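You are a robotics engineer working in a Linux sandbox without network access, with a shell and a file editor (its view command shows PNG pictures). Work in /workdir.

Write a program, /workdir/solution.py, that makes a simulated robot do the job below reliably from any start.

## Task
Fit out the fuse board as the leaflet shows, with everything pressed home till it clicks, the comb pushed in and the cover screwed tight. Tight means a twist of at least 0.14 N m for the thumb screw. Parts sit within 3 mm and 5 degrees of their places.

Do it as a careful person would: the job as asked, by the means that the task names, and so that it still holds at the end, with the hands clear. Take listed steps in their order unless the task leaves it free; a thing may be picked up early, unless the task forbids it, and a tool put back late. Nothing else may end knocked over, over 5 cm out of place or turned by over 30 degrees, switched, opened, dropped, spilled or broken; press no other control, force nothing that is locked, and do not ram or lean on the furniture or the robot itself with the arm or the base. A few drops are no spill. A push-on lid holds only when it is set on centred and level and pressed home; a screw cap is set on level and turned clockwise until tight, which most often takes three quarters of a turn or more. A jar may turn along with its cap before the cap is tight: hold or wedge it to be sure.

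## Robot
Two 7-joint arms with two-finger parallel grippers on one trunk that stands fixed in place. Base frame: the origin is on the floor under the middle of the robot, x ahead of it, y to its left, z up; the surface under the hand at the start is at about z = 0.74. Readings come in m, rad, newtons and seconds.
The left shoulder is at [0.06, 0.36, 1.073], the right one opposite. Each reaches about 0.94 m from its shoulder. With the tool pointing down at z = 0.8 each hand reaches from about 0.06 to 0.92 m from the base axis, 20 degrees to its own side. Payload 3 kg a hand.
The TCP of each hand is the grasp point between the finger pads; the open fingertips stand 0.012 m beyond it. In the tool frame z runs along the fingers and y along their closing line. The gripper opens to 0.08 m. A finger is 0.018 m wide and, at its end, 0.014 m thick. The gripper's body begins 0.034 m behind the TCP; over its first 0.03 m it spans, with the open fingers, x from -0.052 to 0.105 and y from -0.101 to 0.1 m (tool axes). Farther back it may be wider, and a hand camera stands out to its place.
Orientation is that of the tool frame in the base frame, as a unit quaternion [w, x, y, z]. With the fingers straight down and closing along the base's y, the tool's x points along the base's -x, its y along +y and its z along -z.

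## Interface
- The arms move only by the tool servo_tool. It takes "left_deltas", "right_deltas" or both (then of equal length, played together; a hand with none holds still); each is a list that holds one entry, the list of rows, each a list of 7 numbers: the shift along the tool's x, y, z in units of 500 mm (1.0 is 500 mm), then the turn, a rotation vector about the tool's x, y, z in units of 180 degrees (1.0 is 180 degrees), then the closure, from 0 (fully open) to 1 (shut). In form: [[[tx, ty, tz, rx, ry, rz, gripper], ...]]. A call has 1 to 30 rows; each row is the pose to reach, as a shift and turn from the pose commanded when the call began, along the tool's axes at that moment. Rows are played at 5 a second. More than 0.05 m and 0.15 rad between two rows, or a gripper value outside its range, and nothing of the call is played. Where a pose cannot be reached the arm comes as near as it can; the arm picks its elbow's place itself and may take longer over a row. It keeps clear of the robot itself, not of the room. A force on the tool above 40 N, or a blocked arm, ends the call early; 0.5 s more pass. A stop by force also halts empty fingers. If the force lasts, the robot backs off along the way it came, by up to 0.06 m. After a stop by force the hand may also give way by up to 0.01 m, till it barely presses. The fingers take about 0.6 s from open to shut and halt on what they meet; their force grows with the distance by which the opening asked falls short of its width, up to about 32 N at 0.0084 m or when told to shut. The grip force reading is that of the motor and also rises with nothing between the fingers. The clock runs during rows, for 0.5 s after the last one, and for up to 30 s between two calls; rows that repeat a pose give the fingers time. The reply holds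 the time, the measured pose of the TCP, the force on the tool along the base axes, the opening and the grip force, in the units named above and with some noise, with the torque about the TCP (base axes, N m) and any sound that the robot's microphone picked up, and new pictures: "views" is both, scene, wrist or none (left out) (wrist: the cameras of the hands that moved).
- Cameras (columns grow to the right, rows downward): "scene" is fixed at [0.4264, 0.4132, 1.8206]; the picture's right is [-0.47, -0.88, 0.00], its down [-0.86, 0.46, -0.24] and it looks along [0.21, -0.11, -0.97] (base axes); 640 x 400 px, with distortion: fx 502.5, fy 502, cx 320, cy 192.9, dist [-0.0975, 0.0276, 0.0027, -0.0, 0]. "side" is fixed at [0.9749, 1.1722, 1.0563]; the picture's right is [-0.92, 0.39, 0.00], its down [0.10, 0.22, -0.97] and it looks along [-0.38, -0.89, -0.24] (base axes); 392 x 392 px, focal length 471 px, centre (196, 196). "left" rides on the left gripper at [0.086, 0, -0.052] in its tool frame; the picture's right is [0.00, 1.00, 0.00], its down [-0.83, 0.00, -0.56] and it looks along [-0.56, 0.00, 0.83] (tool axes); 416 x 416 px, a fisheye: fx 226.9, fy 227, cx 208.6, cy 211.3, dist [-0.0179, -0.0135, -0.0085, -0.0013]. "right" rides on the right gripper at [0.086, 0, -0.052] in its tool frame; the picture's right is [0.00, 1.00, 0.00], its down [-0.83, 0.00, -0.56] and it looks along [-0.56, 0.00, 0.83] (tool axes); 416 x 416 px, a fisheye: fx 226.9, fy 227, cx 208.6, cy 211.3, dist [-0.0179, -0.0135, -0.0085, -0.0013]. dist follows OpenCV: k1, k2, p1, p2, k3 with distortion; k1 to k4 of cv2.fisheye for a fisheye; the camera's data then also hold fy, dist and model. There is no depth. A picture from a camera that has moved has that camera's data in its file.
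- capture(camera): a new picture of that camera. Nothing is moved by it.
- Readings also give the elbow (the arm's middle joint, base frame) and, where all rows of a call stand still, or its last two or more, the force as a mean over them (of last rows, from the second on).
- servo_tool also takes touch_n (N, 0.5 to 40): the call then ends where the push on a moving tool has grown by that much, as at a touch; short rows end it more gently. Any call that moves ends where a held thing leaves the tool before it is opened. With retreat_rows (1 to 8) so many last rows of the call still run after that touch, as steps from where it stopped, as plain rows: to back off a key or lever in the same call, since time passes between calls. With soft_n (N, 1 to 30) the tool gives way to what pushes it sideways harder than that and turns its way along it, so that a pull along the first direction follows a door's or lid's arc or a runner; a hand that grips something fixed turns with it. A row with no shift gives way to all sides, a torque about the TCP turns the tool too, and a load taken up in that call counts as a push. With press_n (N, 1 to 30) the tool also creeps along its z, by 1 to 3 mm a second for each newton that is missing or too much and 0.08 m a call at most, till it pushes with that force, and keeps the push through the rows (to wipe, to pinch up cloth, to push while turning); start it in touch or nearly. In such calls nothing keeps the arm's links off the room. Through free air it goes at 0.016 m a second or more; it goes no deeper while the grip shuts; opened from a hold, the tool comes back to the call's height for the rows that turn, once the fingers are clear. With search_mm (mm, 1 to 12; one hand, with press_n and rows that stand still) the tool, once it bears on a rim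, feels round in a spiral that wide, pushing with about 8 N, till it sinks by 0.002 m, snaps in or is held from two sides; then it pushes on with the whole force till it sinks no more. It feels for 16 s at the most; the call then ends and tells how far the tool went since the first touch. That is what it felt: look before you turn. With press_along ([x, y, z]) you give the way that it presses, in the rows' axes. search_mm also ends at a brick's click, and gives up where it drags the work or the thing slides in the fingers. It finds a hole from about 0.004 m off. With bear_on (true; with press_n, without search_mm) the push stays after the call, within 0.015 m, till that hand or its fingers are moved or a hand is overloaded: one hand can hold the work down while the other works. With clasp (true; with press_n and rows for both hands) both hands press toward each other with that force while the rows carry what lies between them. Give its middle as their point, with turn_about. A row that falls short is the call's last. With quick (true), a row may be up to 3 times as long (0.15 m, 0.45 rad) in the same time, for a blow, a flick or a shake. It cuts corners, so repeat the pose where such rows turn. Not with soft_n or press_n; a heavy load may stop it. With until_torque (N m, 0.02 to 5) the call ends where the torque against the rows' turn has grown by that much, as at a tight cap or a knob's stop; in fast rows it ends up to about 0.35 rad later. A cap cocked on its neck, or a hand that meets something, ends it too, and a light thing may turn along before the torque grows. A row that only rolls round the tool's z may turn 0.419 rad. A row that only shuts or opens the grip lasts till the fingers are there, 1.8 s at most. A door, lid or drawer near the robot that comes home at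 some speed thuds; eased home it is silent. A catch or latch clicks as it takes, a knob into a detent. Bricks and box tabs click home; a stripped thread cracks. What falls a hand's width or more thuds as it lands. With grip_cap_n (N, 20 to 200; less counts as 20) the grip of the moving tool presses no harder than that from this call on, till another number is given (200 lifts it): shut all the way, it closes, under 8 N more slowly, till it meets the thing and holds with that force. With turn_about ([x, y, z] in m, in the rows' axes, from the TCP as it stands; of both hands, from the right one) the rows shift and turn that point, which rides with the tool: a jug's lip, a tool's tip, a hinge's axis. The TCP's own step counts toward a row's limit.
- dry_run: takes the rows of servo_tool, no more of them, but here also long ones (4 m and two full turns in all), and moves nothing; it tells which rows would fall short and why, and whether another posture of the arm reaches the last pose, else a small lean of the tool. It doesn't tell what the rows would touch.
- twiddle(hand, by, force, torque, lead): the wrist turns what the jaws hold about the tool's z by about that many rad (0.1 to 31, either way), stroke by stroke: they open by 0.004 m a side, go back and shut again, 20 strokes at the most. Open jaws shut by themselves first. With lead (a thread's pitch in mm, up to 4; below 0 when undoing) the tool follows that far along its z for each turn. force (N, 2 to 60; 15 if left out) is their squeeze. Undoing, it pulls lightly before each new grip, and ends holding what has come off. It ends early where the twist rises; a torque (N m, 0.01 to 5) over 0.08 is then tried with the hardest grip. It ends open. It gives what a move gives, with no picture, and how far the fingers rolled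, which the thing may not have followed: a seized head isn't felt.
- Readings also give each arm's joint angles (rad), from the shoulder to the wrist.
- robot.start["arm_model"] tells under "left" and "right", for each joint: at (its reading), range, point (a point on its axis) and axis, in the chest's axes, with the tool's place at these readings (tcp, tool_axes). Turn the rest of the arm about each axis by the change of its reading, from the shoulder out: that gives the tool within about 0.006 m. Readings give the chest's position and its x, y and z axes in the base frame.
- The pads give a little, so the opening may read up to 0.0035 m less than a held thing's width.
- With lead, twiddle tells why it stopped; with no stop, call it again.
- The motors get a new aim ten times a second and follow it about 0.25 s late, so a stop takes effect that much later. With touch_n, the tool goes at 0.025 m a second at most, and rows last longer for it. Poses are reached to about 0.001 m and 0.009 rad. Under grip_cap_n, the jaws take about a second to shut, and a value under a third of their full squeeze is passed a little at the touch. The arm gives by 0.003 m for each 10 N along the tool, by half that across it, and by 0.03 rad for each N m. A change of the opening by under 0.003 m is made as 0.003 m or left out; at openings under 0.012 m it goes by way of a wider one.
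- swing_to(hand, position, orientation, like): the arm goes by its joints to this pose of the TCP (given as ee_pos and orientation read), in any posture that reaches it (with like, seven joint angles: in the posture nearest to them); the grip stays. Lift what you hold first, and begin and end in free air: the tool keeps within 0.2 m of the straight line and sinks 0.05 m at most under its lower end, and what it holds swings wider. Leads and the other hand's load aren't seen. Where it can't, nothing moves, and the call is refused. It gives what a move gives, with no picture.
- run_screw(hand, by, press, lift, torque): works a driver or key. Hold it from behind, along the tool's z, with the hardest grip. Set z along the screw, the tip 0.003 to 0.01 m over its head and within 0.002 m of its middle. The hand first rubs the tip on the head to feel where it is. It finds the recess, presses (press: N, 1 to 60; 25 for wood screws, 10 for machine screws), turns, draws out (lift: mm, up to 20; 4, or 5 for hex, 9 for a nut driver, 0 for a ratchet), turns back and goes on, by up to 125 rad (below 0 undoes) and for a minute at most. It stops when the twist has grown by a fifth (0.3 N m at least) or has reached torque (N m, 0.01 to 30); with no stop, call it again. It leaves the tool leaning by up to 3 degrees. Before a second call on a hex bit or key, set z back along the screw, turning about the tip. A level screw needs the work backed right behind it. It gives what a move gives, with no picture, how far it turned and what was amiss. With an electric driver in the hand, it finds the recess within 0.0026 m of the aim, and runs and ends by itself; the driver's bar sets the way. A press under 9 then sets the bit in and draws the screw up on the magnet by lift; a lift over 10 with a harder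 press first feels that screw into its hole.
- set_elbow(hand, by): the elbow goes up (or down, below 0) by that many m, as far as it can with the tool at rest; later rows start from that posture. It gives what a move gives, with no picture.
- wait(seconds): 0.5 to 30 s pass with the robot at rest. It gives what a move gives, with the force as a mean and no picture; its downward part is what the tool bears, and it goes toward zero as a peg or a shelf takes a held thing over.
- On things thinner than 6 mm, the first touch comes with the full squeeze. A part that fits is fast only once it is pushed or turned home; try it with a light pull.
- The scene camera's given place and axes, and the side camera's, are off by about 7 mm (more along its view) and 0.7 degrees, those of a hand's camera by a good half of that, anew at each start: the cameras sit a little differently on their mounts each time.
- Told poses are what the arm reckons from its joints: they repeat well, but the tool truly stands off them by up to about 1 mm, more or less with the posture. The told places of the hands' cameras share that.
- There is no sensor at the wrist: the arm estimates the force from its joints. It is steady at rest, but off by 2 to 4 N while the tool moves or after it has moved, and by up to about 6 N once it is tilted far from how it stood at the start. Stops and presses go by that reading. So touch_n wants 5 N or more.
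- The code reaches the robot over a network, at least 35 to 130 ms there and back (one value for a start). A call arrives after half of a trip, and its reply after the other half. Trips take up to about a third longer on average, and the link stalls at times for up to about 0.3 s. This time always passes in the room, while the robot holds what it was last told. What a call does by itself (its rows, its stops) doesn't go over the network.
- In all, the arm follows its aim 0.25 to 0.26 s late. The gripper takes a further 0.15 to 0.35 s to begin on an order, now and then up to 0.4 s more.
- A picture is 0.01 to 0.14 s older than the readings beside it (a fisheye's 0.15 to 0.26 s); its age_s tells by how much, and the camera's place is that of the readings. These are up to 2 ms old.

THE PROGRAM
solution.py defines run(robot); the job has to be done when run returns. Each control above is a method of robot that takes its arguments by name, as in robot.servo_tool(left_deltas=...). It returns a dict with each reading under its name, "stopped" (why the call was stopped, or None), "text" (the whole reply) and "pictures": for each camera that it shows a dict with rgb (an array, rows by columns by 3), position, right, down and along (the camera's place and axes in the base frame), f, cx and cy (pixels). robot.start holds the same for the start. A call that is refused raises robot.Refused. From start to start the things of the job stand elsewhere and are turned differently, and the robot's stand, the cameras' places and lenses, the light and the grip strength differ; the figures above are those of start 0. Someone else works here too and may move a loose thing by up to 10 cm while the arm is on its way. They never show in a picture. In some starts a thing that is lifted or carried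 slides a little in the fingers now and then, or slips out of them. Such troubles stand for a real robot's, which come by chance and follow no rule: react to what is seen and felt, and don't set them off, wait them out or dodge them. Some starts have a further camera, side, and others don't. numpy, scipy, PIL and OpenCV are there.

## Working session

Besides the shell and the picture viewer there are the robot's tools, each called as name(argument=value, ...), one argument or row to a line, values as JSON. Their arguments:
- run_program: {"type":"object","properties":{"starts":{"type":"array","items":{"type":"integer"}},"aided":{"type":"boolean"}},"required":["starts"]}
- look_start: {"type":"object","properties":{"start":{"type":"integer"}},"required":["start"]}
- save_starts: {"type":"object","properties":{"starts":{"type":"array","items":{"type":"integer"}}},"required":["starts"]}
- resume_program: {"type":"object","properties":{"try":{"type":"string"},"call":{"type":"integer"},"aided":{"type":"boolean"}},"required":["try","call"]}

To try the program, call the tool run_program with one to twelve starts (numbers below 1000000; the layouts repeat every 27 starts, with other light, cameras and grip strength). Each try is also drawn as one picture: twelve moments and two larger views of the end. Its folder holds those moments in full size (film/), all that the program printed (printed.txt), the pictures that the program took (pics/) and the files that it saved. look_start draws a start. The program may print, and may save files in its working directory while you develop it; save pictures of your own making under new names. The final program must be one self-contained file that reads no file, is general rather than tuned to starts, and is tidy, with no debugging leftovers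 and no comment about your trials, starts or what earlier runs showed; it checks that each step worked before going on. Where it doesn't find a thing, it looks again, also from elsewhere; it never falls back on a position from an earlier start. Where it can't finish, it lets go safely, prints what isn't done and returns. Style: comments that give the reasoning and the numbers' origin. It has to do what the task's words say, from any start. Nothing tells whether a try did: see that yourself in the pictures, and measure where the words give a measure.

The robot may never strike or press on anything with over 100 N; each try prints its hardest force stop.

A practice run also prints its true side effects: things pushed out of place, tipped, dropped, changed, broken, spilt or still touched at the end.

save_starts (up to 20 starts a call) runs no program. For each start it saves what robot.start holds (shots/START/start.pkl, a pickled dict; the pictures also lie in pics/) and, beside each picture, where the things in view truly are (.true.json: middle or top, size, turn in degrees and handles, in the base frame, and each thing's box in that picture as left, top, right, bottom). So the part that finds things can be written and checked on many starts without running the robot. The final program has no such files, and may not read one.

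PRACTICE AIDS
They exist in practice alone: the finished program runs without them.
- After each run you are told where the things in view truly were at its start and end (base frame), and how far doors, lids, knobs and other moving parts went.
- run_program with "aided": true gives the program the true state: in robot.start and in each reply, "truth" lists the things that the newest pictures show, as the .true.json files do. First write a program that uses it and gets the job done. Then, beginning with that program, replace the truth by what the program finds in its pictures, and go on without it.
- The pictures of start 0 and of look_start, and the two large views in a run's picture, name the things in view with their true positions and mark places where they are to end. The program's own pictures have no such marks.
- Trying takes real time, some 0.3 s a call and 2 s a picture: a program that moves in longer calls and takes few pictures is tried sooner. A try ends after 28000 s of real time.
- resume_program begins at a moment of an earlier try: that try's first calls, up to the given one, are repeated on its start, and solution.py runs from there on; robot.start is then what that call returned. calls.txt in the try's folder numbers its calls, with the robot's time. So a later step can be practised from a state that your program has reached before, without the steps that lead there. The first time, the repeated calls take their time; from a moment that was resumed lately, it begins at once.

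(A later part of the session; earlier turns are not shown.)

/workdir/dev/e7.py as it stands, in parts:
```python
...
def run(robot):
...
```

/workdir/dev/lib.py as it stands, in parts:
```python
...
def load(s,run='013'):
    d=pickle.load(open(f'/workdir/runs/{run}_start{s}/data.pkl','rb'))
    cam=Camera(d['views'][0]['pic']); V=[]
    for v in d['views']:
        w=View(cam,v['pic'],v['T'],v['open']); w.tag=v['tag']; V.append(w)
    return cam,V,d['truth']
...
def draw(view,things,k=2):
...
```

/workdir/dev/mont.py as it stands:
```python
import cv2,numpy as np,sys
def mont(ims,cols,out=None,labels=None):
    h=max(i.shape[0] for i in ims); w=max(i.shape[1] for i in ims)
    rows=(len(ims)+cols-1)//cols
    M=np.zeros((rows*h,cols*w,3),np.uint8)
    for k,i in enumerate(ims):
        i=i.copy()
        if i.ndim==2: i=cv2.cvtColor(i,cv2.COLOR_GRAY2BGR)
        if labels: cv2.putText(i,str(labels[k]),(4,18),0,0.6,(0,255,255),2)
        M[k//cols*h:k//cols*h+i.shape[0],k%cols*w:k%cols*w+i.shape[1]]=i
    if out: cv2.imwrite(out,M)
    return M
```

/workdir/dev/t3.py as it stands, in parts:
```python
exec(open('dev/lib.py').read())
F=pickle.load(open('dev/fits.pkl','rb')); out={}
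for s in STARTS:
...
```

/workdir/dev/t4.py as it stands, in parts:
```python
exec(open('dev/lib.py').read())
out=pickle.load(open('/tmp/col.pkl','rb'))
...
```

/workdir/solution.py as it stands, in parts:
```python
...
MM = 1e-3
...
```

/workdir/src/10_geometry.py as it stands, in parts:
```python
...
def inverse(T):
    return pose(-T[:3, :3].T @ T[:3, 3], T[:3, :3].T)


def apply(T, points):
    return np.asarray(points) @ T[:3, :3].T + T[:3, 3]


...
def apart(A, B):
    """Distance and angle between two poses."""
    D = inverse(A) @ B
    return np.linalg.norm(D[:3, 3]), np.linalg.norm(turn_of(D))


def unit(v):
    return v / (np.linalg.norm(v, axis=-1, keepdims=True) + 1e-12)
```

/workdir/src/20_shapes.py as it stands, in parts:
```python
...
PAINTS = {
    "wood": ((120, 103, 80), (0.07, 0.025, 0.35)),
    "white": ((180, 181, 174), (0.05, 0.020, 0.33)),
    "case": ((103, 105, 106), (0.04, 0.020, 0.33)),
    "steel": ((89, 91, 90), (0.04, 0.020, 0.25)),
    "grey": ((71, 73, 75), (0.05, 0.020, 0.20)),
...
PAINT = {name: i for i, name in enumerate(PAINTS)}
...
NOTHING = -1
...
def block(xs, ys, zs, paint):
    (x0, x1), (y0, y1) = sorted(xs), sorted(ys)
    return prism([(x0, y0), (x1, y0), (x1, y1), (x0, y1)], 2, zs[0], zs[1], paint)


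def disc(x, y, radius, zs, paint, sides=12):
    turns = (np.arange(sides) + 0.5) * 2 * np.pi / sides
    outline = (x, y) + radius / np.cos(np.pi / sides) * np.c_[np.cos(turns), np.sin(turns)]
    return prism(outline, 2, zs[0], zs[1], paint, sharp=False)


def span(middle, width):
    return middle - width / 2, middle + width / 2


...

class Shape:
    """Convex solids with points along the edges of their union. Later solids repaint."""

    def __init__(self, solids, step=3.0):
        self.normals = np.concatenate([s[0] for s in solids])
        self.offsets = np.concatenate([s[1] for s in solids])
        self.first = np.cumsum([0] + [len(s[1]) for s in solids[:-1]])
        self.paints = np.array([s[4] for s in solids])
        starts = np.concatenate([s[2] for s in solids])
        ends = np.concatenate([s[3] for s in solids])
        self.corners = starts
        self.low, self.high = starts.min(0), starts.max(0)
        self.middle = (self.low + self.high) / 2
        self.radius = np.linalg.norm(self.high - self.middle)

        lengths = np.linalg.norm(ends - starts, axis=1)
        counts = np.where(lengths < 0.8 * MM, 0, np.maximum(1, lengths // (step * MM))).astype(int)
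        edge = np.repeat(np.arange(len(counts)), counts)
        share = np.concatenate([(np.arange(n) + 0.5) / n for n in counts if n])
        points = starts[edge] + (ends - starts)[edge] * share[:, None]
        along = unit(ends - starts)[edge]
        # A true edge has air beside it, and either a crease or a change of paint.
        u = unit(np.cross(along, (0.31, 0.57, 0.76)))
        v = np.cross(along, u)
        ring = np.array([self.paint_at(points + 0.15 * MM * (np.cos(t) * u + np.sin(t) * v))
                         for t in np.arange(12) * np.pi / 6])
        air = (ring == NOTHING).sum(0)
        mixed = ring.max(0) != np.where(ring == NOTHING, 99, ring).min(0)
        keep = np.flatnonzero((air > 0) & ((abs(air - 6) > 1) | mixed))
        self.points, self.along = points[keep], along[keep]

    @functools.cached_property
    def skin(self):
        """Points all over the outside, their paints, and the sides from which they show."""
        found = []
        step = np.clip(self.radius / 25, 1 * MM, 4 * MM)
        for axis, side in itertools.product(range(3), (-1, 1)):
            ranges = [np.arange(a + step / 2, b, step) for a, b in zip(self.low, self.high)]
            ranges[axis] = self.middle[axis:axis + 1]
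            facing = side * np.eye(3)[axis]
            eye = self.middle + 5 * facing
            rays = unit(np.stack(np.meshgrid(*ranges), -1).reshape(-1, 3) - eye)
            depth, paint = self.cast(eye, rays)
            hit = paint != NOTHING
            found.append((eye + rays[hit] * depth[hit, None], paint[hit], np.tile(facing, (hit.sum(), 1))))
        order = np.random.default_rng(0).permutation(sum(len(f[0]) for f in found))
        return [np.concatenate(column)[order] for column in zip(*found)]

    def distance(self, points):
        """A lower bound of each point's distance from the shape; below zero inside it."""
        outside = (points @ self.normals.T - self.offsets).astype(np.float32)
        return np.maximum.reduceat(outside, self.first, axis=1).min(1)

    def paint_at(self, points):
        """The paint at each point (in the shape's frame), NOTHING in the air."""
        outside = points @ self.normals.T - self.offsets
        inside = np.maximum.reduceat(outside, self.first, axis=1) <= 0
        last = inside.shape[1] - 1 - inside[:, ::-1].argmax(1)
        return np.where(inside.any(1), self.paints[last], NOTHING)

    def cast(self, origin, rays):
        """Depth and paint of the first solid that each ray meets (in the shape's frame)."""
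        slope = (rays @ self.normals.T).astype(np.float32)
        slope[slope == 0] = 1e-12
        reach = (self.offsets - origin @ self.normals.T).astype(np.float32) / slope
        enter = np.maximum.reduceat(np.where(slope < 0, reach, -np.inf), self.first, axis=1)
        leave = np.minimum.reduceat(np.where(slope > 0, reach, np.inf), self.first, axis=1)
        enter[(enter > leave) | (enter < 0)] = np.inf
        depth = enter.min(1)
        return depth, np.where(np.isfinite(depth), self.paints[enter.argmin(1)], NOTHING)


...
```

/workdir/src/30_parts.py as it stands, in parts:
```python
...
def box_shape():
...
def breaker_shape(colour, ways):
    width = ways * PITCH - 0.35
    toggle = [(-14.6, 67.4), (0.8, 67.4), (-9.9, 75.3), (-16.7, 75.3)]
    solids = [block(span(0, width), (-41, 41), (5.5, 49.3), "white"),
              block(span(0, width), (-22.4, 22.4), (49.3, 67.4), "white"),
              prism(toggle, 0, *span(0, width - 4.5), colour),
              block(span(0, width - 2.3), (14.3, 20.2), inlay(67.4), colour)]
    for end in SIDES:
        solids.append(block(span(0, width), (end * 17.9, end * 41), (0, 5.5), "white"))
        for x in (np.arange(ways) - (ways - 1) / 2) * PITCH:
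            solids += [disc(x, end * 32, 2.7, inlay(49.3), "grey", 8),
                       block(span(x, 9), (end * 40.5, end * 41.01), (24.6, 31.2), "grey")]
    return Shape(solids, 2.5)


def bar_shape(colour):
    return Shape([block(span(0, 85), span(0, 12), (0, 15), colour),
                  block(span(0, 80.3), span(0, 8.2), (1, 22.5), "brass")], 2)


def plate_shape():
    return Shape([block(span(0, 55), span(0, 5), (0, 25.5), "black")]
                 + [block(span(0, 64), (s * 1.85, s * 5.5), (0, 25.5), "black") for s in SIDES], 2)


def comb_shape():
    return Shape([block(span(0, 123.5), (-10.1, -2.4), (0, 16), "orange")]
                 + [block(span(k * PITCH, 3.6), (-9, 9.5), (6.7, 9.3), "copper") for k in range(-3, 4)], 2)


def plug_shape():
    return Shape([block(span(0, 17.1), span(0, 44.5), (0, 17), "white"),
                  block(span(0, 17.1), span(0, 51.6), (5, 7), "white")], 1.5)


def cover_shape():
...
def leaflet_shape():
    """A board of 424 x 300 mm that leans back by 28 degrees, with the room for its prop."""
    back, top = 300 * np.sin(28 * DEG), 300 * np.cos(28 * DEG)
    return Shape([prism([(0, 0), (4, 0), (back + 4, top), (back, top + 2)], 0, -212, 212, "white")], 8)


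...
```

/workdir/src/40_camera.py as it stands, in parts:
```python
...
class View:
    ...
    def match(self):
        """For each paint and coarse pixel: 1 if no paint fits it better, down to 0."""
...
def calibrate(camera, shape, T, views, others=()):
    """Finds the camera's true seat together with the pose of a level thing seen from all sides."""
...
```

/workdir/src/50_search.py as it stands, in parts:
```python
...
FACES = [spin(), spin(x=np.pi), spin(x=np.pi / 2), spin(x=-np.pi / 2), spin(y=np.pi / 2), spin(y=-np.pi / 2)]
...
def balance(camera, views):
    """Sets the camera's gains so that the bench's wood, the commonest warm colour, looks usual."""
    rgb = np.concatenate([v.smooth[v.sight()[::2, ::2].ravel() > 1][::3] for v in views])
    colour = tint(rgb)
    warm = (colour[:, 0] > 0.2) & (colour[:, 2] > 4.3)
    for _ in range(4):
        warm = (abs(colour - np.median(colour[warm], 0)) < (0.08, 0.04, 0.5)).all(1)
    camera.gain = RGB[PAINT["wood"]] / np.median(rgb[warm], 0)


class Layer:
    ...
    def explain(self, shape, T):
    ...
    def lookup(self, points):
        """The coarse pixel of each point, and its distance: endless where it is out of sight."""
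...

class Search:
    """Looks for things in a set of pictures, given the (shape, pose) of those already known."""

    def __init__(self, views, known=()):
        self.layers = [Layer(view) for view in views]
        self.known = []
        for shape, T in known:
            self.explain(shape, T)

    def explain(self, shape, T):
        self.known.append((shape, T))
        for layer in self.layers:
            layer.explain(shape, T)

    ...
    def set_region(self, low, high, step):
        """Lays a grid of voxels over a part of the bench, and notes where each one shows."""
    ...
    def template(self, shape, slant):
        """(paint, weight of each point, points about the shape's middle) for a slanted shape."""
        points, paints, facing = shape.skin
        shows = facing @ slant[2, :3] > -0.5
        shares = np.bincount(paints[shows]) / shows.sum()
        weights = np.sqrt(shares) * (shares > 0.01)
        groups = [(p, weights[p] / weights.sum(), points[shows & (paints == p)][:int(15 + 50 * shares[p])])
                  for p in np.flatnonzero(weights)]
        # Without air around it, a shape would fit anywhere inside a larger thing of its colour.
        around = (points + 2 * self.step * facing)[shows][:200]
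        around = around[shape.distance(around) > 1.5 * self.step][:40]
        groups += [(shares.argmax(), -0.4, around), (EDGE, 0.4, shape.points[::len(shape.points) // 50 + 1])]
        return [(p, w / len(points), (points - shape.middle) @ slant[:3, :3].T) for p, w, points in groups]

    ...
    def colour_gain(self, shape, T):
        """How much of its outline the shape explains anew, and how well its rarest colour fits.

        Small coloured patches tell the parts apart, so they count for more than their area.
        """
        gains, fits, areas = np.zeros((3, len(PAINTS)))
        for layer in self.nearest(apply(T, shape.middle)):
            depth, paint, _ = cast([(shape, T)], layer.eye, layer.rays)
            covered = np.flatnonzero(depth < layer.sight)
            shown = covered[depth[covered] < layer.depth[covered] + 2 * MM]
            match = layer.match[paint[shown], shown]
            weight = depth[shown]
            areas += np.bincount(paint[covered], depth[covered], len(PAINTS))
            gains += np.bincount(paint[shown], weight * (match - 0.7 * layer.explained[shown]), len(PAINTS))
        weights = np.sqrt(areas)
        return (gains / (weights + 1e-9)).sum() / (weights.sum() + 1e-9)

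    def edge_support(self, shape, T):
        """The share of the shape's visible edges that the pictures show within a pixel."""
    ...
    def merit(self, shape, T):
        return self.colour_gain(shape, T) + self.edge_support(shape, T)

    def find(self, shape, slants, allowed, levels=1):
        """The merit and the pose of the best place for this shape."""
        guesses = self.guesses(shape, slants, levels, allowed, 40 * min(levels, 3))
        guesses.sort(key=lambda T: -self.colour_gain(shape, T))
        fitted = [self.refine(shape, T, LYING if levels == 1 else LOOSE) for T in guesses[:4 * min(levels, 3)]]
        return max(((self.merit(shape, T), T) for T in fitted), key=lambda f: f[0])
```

```bash
cd /workdir; python - <<'E'
s=open('src/50_search.py').read()
s=s.replace('''    camera.gain = RGB[PAINT["wood"]] / np.median(rgb[warm], 0)''','''    # From high up the hand shades the bench less, and the wood looks a tenth brighter.
    camera.gain = 1.1 * RGB[PAINT["wood"]] / np.median(rgb[warm], 0)''')
open('src/50_search.py','w').write(s)
E
cat > dev/t5.py <<'E'
exec(open('dev/lib.py').read())
import cProfile,pstats
F=pickle.load(open('dev/fits.pkl','rb'))
def full_rack():
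    return Shape([block(span(0,164),span(0,44),(0,20.6),'block')]+[disc(x,0,9.8,(25.2,36.4),'black') for x in (-63,-21,21,63)])
LIST=[('red main',breaker_shape('red',2)),('blue resid',breaker_shape('blue',2))]+[(c+' '+n,breaker_shape(c,1)) for c,n in (('yellow','twenty'),('blue','twenty'),('red','ten'),('green','six'),('grey','sixt'),('grey','sixt'))]+[('blue neut',bar_shape('blue')),('green earth',bar_shape('green')),('comb',comb_shape()),('cable',plate_shape()),('cable',plate_shape()),('blank',plug_shape()),('blank',plug_shape()),('rack',full_rack())]
BX=box_shape();CV=cover_shape();LF=leaflet_shape()
def one(s):
    cam,V,tr=load(s); t0=time.time(); H=[v for v in V if v.tag=='high']; BV=[v for v in V if v.tag=='box']
    balance(cam,H); o=f'{s}:'
    def err(n,T):
        c=[apart(T,X)[0] for m,X in F[s][1] if n in m]
        return round(min(c)*1e3,1) if c else None
    S=Search(H); S.set_region((.2,-.3),(1.2,.9,BENCH+.07),10*MM); every=lambda x,y:x>0
    m,B=S.find(BX,FACES[:1],every); o+=f' box {m:.2f} {err("box",B)} t{time.time()-t0:.0f}'
    B=calibrate(cam,BX,B,BV); o+=f' -> {err("box",B)}'
    S=Search(H+BV,[(BX,B)]); S.set_region((.2,-.3),(1.2,.9,BENCH+.27),12*MM)
    for n,sh in (('leaflet',LF),('cover',CV)):
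        m,T=S.find(sh,FACES[:1],every); o+=f' | {n} {m:.2f} {err(n,T)} t{time.time()-t0:.0f}'; S.explain(sh,T)
    S.set_region(B[:2,3]-.5,(*(B[:2,3]+.5),BENCH+.085),4*MM); o+=f' t{time.time()-t0:.0f}\n   '
    for n,sh in LIST:
        m,T=S.find(sh,FACES[:1],every); o+=f' | {n} {m:.2f} {err(n,T)}'; S.explain(sh,T)
    print(o,f't{time.time()-t0:.0f}',flush=True)
    mont([draw(H[i],S.known) for i in (2,4,7,1)],2,f'/tmp/s{s}.png')
    pickle.dump((cam.error,cam.gain,[T for _,T in S.known]),open(f'/tmp/found{s}.pkl','wb'))
if sys.argv[1]=='p':
    cProfile.run('one(0)','/tmp/prof'); pstats.Stats('/tmp/prof').sort_stats('cumtime').print_stats(28)
else:
    for s in [int(a) for a in sys.argv[1:]]: one(s)
E
OMP_NUM_THREADS=1 OPENBLAS_NUM_THREADS=1 python dev/t5.py p | cut -c1-700
```

```text
0: box 1.24 3.0 t7 -> 0.0 | leaflet 1.38 None t11 | cover 1.42 0.7 t13 t14
    | red main 1.48 0.8 | blue resid 1.46 0.3 | yellow twenty 1.25 136.4 | blue twenty 1.21 239.9 | red ten 1.16 1.0 | green six 1.32 0.3 | grey sixt 0.73 532.6 | grey sixt 1.13 100.8 | blue neut 1.08 0.3 | green earth 1.24 0.5 | comb 1.36 0.8 | cable 1.33 505.6 | cable 1.15 552.5 | blank 1.32 0.4 | blank 0.89 353.9 | rack 0.67 None t27
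Tue Dec 29 23:55:55 2026    /tmp/prof

         2119971 function calls (2119969 primitive calls) in 27.531 seconds

   Ordered by: cumulative time
   List reduced from 300 to 28 due to restriction <28>

   ncalls  tottime  percall  cumtime  percall filename:lineno(function)
        1    0.000    0.000   27.531   27.531 {built-in method builtins.exec}
        1    0.000    0.000   27.531   27.531 <string>:1(<module>)
        1    0.002    0.002   27.531   27.531 /workdir/dev/t5.py:8(one)
       19    0.002    0.000   22.118    1.164 /workdir/src/50_search.py:182(find)
     5241    0.945    0.000   14.943    0.003 /workdir/src/20_shapes.py:144(cast)
     6613    4.212    0.001   13.615    0.002 /workdir/src/20_shapes.py:132(cast)
      836    0.271    0.000    8.797    0.011 /workdir/src/50_search.py:147(colour_gain)
    13365    8.329    0.001    8.329    0.001 {method 'reduceat' of 'numpy.ufunc' objects}
       38    0.002    0.000    8.018    0.211 {method 'sort' of 'list' objects}
      760    0.002    0.000    8.016    0.011 /workdir/src/50_search.py:185(<lambda>)
     1337    0.189    0.000    6.376    0.005 /workdir/src/40_camera.py:110(__init__)
       76    0.001    0.000    6.130    0.081 /workdir/src/50_search.py:175(refine)
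       76    0.032    0.000    6.085    0.080 /workdir/src/40_camera.py:175(fit)
       19    0.227    0.012    5.552    0.292 /workdir/src/50_search.py:119(guesses)
     1128    0.006    0.000    3.712    0.003 /workdir/src/40_camera.py:185(<genexpr>)
       19    2.807    0.148    2.837    0.149 /workdir/src/50_search.py:94(volumes)
     1903    0.920    0.000    2.823    0.001 /workdir/src/40_camera.py:134(measure)
     5961    0.002    0.000    2.418    0.000 {built-in method builtins.max}
       95    0.000    0.000    2.416    0.025 /workdir/src/50_search.py:187(<genexpr>)
       76    0.001    0.000    2.416    0.032 /workdir/src/50_search.py:179(merit)
     4254    2.020    0.000    2.134    0.001 {built-in method builtins.sum}
    23321    2.105    0.000    2.105    0.000 {method 'reduce' of 'numpy.ufunc' objects}
        2    0.000    0.000    1.764    0.882 /workdir/src/50_search.py:67(__init__)
    14779    0.298    0.000    1.754    0.000 /workdir/src/50_search.py:50(lookup)
       76    0.006    0.000    1.632    0.021 /workdir/src/50_search.py:164(edge_support)
        1    0.004    0.004    1.576    1.576 /workdir/src/40_camera.py:198(calibrate)
       19    0.001    0.000    1.391    0.073 /workdir/src/50_search.py:73(explain)
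      285    0.028    0.000    1.391    0.005 /workdir/src/50_search.py:40(explain)
```

View /tmp/s0.png

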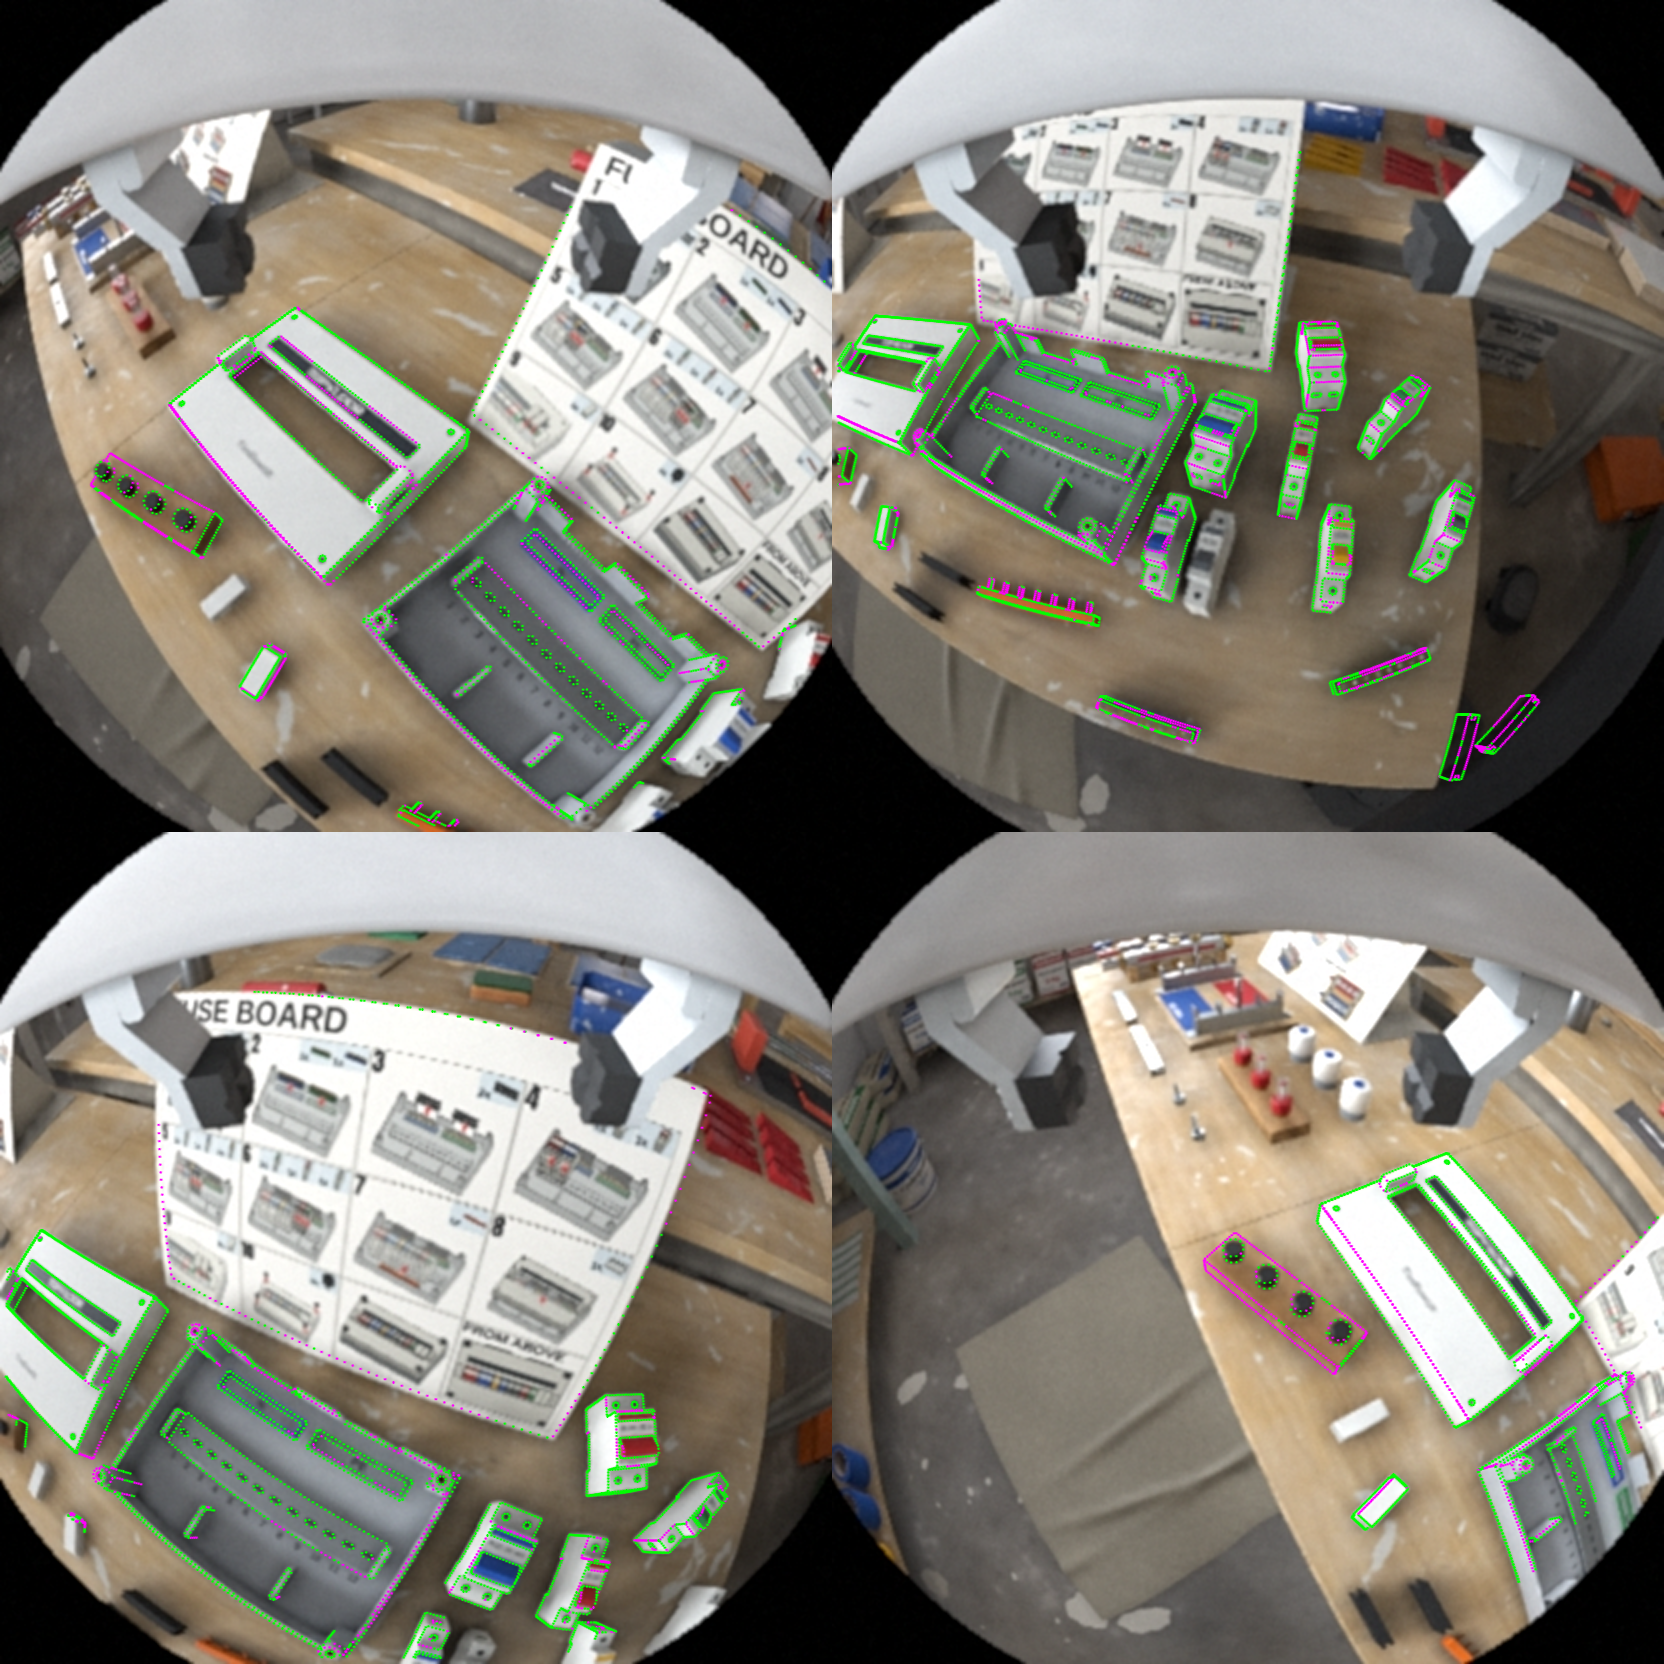

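```bash
cd /workdir; python - <<'E'
s=open('src/20_shapes.py').read()
a=s.index('class Shape:'); 
s=s[:a]+'''class Shape:
    """Convex solids with points along the edges of their union. Later solids repaint.

    `mark` is the paint that tells the shape from others of the same form.
    """

    def __init__(self, solids, step=3.0, mark=None):
        self.solids, self.mark = solids, PAINT.get(mark)
        self.paints = np.array([s[4] for s in solids])
        # Solids with equally many faces are worked on together.
        sizes = np.array([len(s[1]) for s in solids])
        self.groups = [(members, *(np.array([solids[i][k] for i in members], np.float32) for k in (0, 1)))
                       for members in (np.flatnonzero(sizes == size) for size in np.unique(sizes))]
        starts = np.concatenate([s[2] for s in solids])
        ends = np.concatenate([s[3] for s in solids])
        self.corners = starts
        self.low, self.high = starts.min(0), starts.max(0)
        self.middle = (self.low + self.high) / 2
        self.radius = np.linalg.norm(self.high - self.middle)

        lengths = np.linalg.norm(ends - starts, axis=1)
        counts = np.where(lengths < 0.8 * MM, 0, np.maximum(1, lengths // (step * MM))).astype(int)
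        edge = np.repeat(np.arange(len(counts)), counts)
        share = np.concatenate([(np.arange(n) + 0.5) / n for n in counts if n])
        points = starts[edge] + (ends - starts)[edge] * share[:, None]
        along = unit(ends - starts)[edge]
        # A true edge has air beside it, and either a crease or a change of paint.
        u = unit(np.cross(along, (0.31, 0.57, 0.76)))
        v = np.cross(along, u)
        ring = np.array([self.paint_at(points + 0.15 * MM * (np.cos(t) * u + np.sin(t) * v))
                         for t in np.arange(12) * np.pi / 6])
        air = (ring == NOTHING).sum(0)
        mixed = ring.max(0) != np.where(ring == NOTHING, 99, ring).min(0)
        keep = np.flatnonzero((air > 0) & ((abs(air - 6) > 1) | mixed))
        self.points, self.along = points[keep], along[keep]

    @functools.cached_property
    def skin(self):
        """Points all over the outside, their paints, and the sides from which they show."""
        found = []
        step = np.clip(self.radius / 25, 1 * MM, 4 * MM)
        for axis, side in itertools.product(range(3), (-1, 1)):
            ranges = [np.arange(a + step / 2, b, step) for a, b in zip(self.low, self.high)]
            ranges[axis] = self.middle[axis:axis + 1]
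            facing = side * np.eye(3)[axis]
            eye = self.middle + 5 * facing
            rays = unit(np.stack(np.meshgrid(*ranges), -1).reshape(-1, 3) - eye)
            depth, paint = self.cast(eye, rays)
            hit = paint != NOTHING
            found.append((eye + rays[hit] * depth[hit, None], paint[hit], np.tile(facing, (hit.sum(), 1))))
        order = np.random.default_rng(0).permutation(sum(len(f[0]) for f in found))
        return [np.concatenate(column)[order] for column in zip(*found)]

    def distances(self, points):
        """A lower bound of each point's distance from each solid; below zero inside it."""
        points = np.ascontiguousarray(points.T, np.float32)
        result = np.empty((len(self.solids), points.shape[1]), np.float32)
        for members, normals, offsets in self.groups:
            result[members] = (normals @ points - offsets[..., None]).max(1)
        return result

    def paint_at(self, points):
        """The paint at each point (in the shape's frame), NOTHING in the air."""
        inside = self.distances(points)[::-1] <= 0
        return np.where(inside.any(0), self.paints[::-1][inside.argmax(0)], NOTHING)

    def cast(self, origin, rays):
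        """Depth and paint of the first solid that each ray meets (in the shape's frame)."""
        rays = np.ascontiguousarray(rays.T, np.float32)
        depths = np.empty((len(self.solids), rays.shape[1]), np.float32)
        for members, normals, offsets in self.groups:
            # In terms of 1 / depth, a ray is inside a solid from the last face that looks at
            # the origin to the first one that does not.
            room = (offsets - normals @ np.float32(origin) + np.float32(1e-9))[..., None]
            nearness = (normals / room) @ rays
            enter = (nearness + np.where(room < 0, 0, np.inf).astype(np.float32)).min(1)
            leave = (nearness - np.where(room < 0, np.inf, 0).astype(np.float32)).max(1)
            depths[members] = np.where(enter > np.maximum(leave, 0), 1 / (enter + 1e-9), np.inf)
        depth = depths.min(0)
        return depth, np.where(np.isfinite(depth), self.paints[depths.argmin(0)], NOTHING)


def cast(things, origin, rays):
    """Depth, paint and index of the nearest of several (shape, pose) along each ray."""
    depth = np.full(len(rays), np.inf)
    paint = np.full(len(rays), NOTHING)
    owner = np.full(len(rays), -1)
    for i, (shape, T) in enumerate(things):
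        to_middle = apply(T, shape.middle) - origin
        tangent = to_middle @ to_middle - shape.radius ** 2
        near = np.flatnonzero(rays @ to_middle > (np.sqrt(tangent) if tangent > 0 else -np.inf))
        if len(near):
            d, p = shape.cast(apply(inverse(T), origin), rays[near] @ T[:3, :3])
            wins = d < depth[near]
            near = near[wins]
            depth[near], paint[near], owner[near] = d[wins], p[wins], i
    return depth, paint, owner
'''
open('src/20_shapes.py','w').write(s)
s=open('src/30_parts.py').read()
s=s.replace("return Shape(solids, 2.5)","return Shape(solids, 2.5, colour)").replace('''(1, 22.5), "brass")], 2)''','''(1, 22.5), "brass")], 2, colour)''')
open('src/30_parts.py','w').write(s)
s=open('src/50_search.py').read()
s=s.replace("shape.distance(around) >","shape.distances(around).min(0) >")
s=s.replace('''        """How much of its outline the shape explains anew, and how well its rarest colour fits.

        Small coloured patches tell the parts apart, so they count for more than their area.
        """
        gains, fits, areas = np.zeros((3, len(PAINTS)))''','''        """How much of its outline the shape explains anew, and whether its mark fits (0 to 1).

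        Small coloured patches tell the parts apart, so they count for more than their area.
        """
        gains, areas = np.zeros((2, len(PAINTS)))
        marks = [np.full(4, 0.4)]''')
s=s.replace('''        weights = np.sqrt(areas)
        return (gains / (weights + 1e-9)).sum() / (weights.sum() + 1e-9)''','''            marks.append(match[paint[shown] == shape.mark])
        weights = np.sqrt(areas) + 1e-9
        return (gains / weights).sum() / weights.sum(), min(1, np.concatenate(marks).mean() / 0.4)''')
s=s.replace('''        return self.colour_gain(shape, T) + self.edge_support(shape, T)''','''        gain, marked = self.colour_gain(shape, T)
        return (gain + self.edge_support(shape, T)) * marked''')
s=s.replace("-self.colour_gain(shape, T))","-np.prod(self.colour_gain(shape, T)))")
s=s.replace('''class Search:''','''class Bench:
    """A map of the bench top: where the pictures show wood at its height, around the box."""

    STEP = 10 * MM

    def __init__(self, search, box):
        self.low = box[:2, 3] - 0.7
        cells = np.indices((140, 140)).reshape(2, -1).T * self.STEP + self.low
        points = np.c_[cells, np.full(len(cells), BENCH)]
        wood, seen = np.zeros((2, len(cells)))
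        for layer in search.layers:
            index, distance = layer.lookup(points)
            shows = distance < np.minimum(layer.depth[index], 0.8)
            wood += shows * layer.match[PAINT["wood"], index]
            seen += shows
        wood = ndimage.binary_opening((wood > 0.6 * seen).reshape(140, 140))
        for shape, T in search.known:
            wood |= (shape.distances(apply(inverse(T), points)).min(0) < 20 * MM).reshape(140, 140)
        pieces = ndimage.label(wood)[0]
        top = ndimage.binary_fill_holes(ndimage.binary_closing(pieces == pieces[70, 70], iterations=3))
        self.inside = (ndimage.distance_transform_edt(top) - ndimage.distance_transform_edt(~top)) * self.STEP

    def margin(self, x, y):
        """How far inside the bench's edge a place is."""
        cells = [np.clip((c - low) / self.STEP + 0.5, 0, 139).astype(int) for c, low in zip((x, y), self.low)]
        return self.inside[tuple(cells)]


class Search:''')
open('src/50_search.py','w').write(s)
s=open('dev/t5.py').read()
s=s.replace("    S.set_region(B[:2,3]-.5","    bench=Bench(S,B); every=lambda x,y:bench.margin(x,y)>-.01; cv2.imwrite(f'/tmp/b{s}.png',cv2.resize(np.clip(bench.inside*2000+100,0,255).astype(np.uint8)[::-1,::-1],None,fx=3,fy=3))\n    S.set_region(B[:2,3]-.5")
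open('dev/t5.py','w').write(s)
E
export OMP_NUM_THREADS=1 OPENBLAS_NUM_THREADS=1; (python dev/t5.py 0 1 2 3 4 5 > /tmp/o1 & python dev/t5.py 8 11 13 16 17 21 >/tmp/o2; wait); cat /tmp/o1 /tmp/o2; python -c "
import sys,cv2; sys.path.insert(0,'dev')
from mont import mont
mont([cv2.imread(f'/tmp/b{s}.png') for s in (0,1,2,3,4,5,8,11)],4,'/tmp/a.png')"
```

```text
0: box 1.24 3.0 t2 -> 0.0 | leaflet 1.38 None t3 | cover 1.42 0.7 t4 t5
    | red main 0.57 20.8 | blue resid 0.82 115.0 | yellow twenty 0.17 885.1 | blue twenty 0.15 239.9 | red ten 0.02 95.0 | green six 0.12 922.4 | grey sixt 0.93 0.3 | grey sixt 0.39 290.7 | blue neut 0.70 5.2 | green earth 1.24 0.5 | comb 1.36 0.8 | cable 1.46 0.3 | cable 1.33 506.7 | blank 1.32 0.4 | blank 1.17 76.8 | rack 0.67 None t15
1: box 1.34 3.8 t2 -> 0.0 | leaflet 1.11 None t4 | cover 1.52 1.5 t4 t6
    | red main 0.02 364.2 | blue resid 0.74 147.4 | yellow twenty 0.16 131.2 | blue twenty 0.41 746.0 | red ten 0.06 291.0 | green six 0.06 526.6 | grey sixt 0.44 327.2 | grey sixt 0.24 165.3 | blue neut 1.15 1.1 | green earth 1.17 0.2 | comb 1.38 0.4 | cable 1.44 0.4 | cable 1.01 320.5 | blank 1.07 315.6 | blank 1.01 638.7 | rack 0.87 None t16
2: box 0.91 3.0 t2 -> 0.1 | leaflet 1.12 None t4 | cover 1.40 1.1 t4 t6
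    | red main 0.02 277.4 | blue resid 0.80 154.7 | yellow twenty 0.09 142.3 | blue twenty 0.16 239.9 | red ten 0.03 445.0 | green six 0.16 1007.7 | grey sixt 0.10 137.0 | grey sixt 0.10 88.7 | blue neut 1.08 1.2 | green earth 1.05 1.1 | comb 1.31 0.3 | cable 1.59 0.4 | cable 1.20 566.3 | blank 1.47 36.4 | blank 1.34 0.6 | rack 0.56 None t15
3: box 1.08 1.9 t2 -> 0.0 | leaflet 1.08 None t3 | cover 1.31 1.3 t4 t5
    | red main 0.02 164.9 | blue resid 0.04 184.3 | yellow twenty 0.05 141.0 | blue twenty 0.34 744.1 | red ten 0.03 259.9 | green six 0.04 455.7 | grey sixt 0.36 249.6 | grey sixt 0.12 360.4 | blue neut 0.81 1.0 | green earth 0.28 1.3 | comb 1.39 0.7 | cable 1.50 0.6 | cable 1.45 0.9 | blank 1.28 1.4 | blank 1.19 62.4 | rack 0.65 None t14
4: box 1.30 5.5 t2 -> 0.0 | leaflet 1.31 None t3 | cover 1.46 0.4 t4 t5
    | red main 0.06 37.0 | blue resid 0.57 25.8 | yellow twenty 0.60 16.6 | blue twenty 0.57 21.8 | red ten 0.14 840.7 | green six 1.14 2.3 | grey sixt 0.33 273.5 | grey sixt 0.06 40.3 | blue neut 1.21 0.3 | green earth 1.11 0.3 | comb 1.31 0.8 | cable 1.63 0.6 | cable 1.53 0.3 | blank 1.47 164.5 | blank 1.30 0.9 | rack 0.81 None t15
5: box 1.37 5.7 t2 -> 0.0 | leaflet 1.24 None t3 | cover 1.42 2.2 t4 t6
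    | red main 0.86 253.5 | blue resid 0.89 127.0 | yellow twenty 0.12 820.5 | blue twenty 0.13 142.1 | red ten 0.68 239.1 | green six 0.05 183.1 | grey sixt 1.07 1.8 | grey sixt 0.48 328.0 | blue neut 1.25 2.0 | green earth 1.28 1.8 | comb 1.48 1.9 | cable 1.34 2.1 | cable 1.32 2.0 | blank 0.93 382.1 | blank 1.21 2.5 | rack 0.74 None t16
8: box 1.05 2.7 t2 -> 0.0 | leaflet 1.11 None t3 | cover 0.86 387.5 t4 t5
    | red main 0.03 329.1 | blue resid 0.06 120.1 | yellow twenty 0.06 523.8 | blue twenty 0.07 45.6 | red ten 0.02 409.6 | green six 0.03 367.4 | grey sixt 0.36 424.5 | grey sixt 0.14 643.3 | blue neut 1.04 1.4 | green earth 1.02 1.0 | comb 1.46 0.6 | cable 1.53 0.9 | cable 1.37 1.1 | blank 0.98 530.3 | blank 1.22 0.8 | rack 0.59 None t15
11: box 1.26 2.3 t2 -> 0.0 | leaflet 1.14 None t3 | cover 0.90 319.3 t4 t5
    | red main 0.77 186.8 | blue resid 1.11 125.6 | yellow twenty 1.09 1.2 | blue twenty 0.18 746.9 | red ten 0.06 127.2 | green six 1.44 1.2 | grey sixt 0.34 429.2 | grey sixt 0.92 1.4 | blue neut 0.91 1.8 | green earth 1.12 1.6 | comb 1.39 1.5 | cable 0.95 378.0 | cable 1.56 1.3 | blank 1.25 268.1 | blank 1.20 158.9 | rack 0.55 None t14
13: box 1.34 5.8 t2 -> 0.2 | leaflet 1.13 None t3 | cover 0.95 309.2 t4 t5
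    | red main 0.03 259.1 | blue resid 0.36 110.2 | yellow twenty 0.13 877.9 | blue twenty 0.19 192.5 | red ten 0.06 574.7 | green six 0.06 665.1 | grey sixt 0.41 389.6 | grey sixt 0.28 362.0 | blue neut 1.30 0.7 | green earth 1.32 0.5 | comb 1.51 1.0 | cable 1.20 504.9 | cable 1.54 0.4 | blank 1.26 330.9 | blank 1.14 87.7 | rack 0.67 None t15
16: box 1.11 7.9 t2 -> 0.1 | leaflet 1.35 None t3 | cover 1.46 0.7 t4 t5
    | red main 0.75 104.0 | blue resid 0.33 137.6 | yellow twenty 0.16 936.1 | blue twenty 0.20 106.9 | red ten 0.04 143.2 | green six 0.09 339.3 | grey sixt 0.21 163.2 | grey sixt 0.21 194.4 | blue neut 1.00 0.8 | green earth 1.19 0.6 | comb 1.50 0.5 | cable 1.66 0.4 | cable 1.56 0.7 | blank 1.26 0.7 | blank 1.24 71.9 | rack 0.78 None t14
17: box 1.29 3.3 t2 -> 0.0 | leaflet 1.59 None t3 | cover 1.44 1.2 t4 t5
    | red main 1.30 1.4 | blue resid 1.46 0.9 | yellow twenty 1.20 0.4 | blue twenty 1.59 0.7 | red ten 1.31 0.7 | green six 1.46 1.1 | grey sixt 1.46 0.4 | grey sixt 1.13 0.9 | blue neut 1.28 1.2 | green earth 0.93 0.2 | comb 1.36 1.3 | cable 1.61 0.6 | cable 1.59 0.9 | blank 1.34 1.9 | blank 1.28 66.6 | rack 0.79 None t14
21: box 1.16 4.4 t2 -> 0.0 | leaflet 1.16 None t3 | cover 1.52 1.2 t4 t5
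    | red main 1.40 0.8 | blue resid 1.48 1.0 | yellow twenty 1.23 1.3 | blue twenty 1.52 0.9 | red ten 1.26 1.3 | green six 1.54 0.8 | grey sixt 1.29 1.4 | grey sixt 1.28 1.1 | blue neut 1.23 1.5 | green earth 1.02 0.8 | comb 1.39 0.9 | cable 1.58 1.0 | cable 1.44 1.6 | blank 1.35 1.6 | blank 1.14 137.1 | rack 0.64 None t15
```

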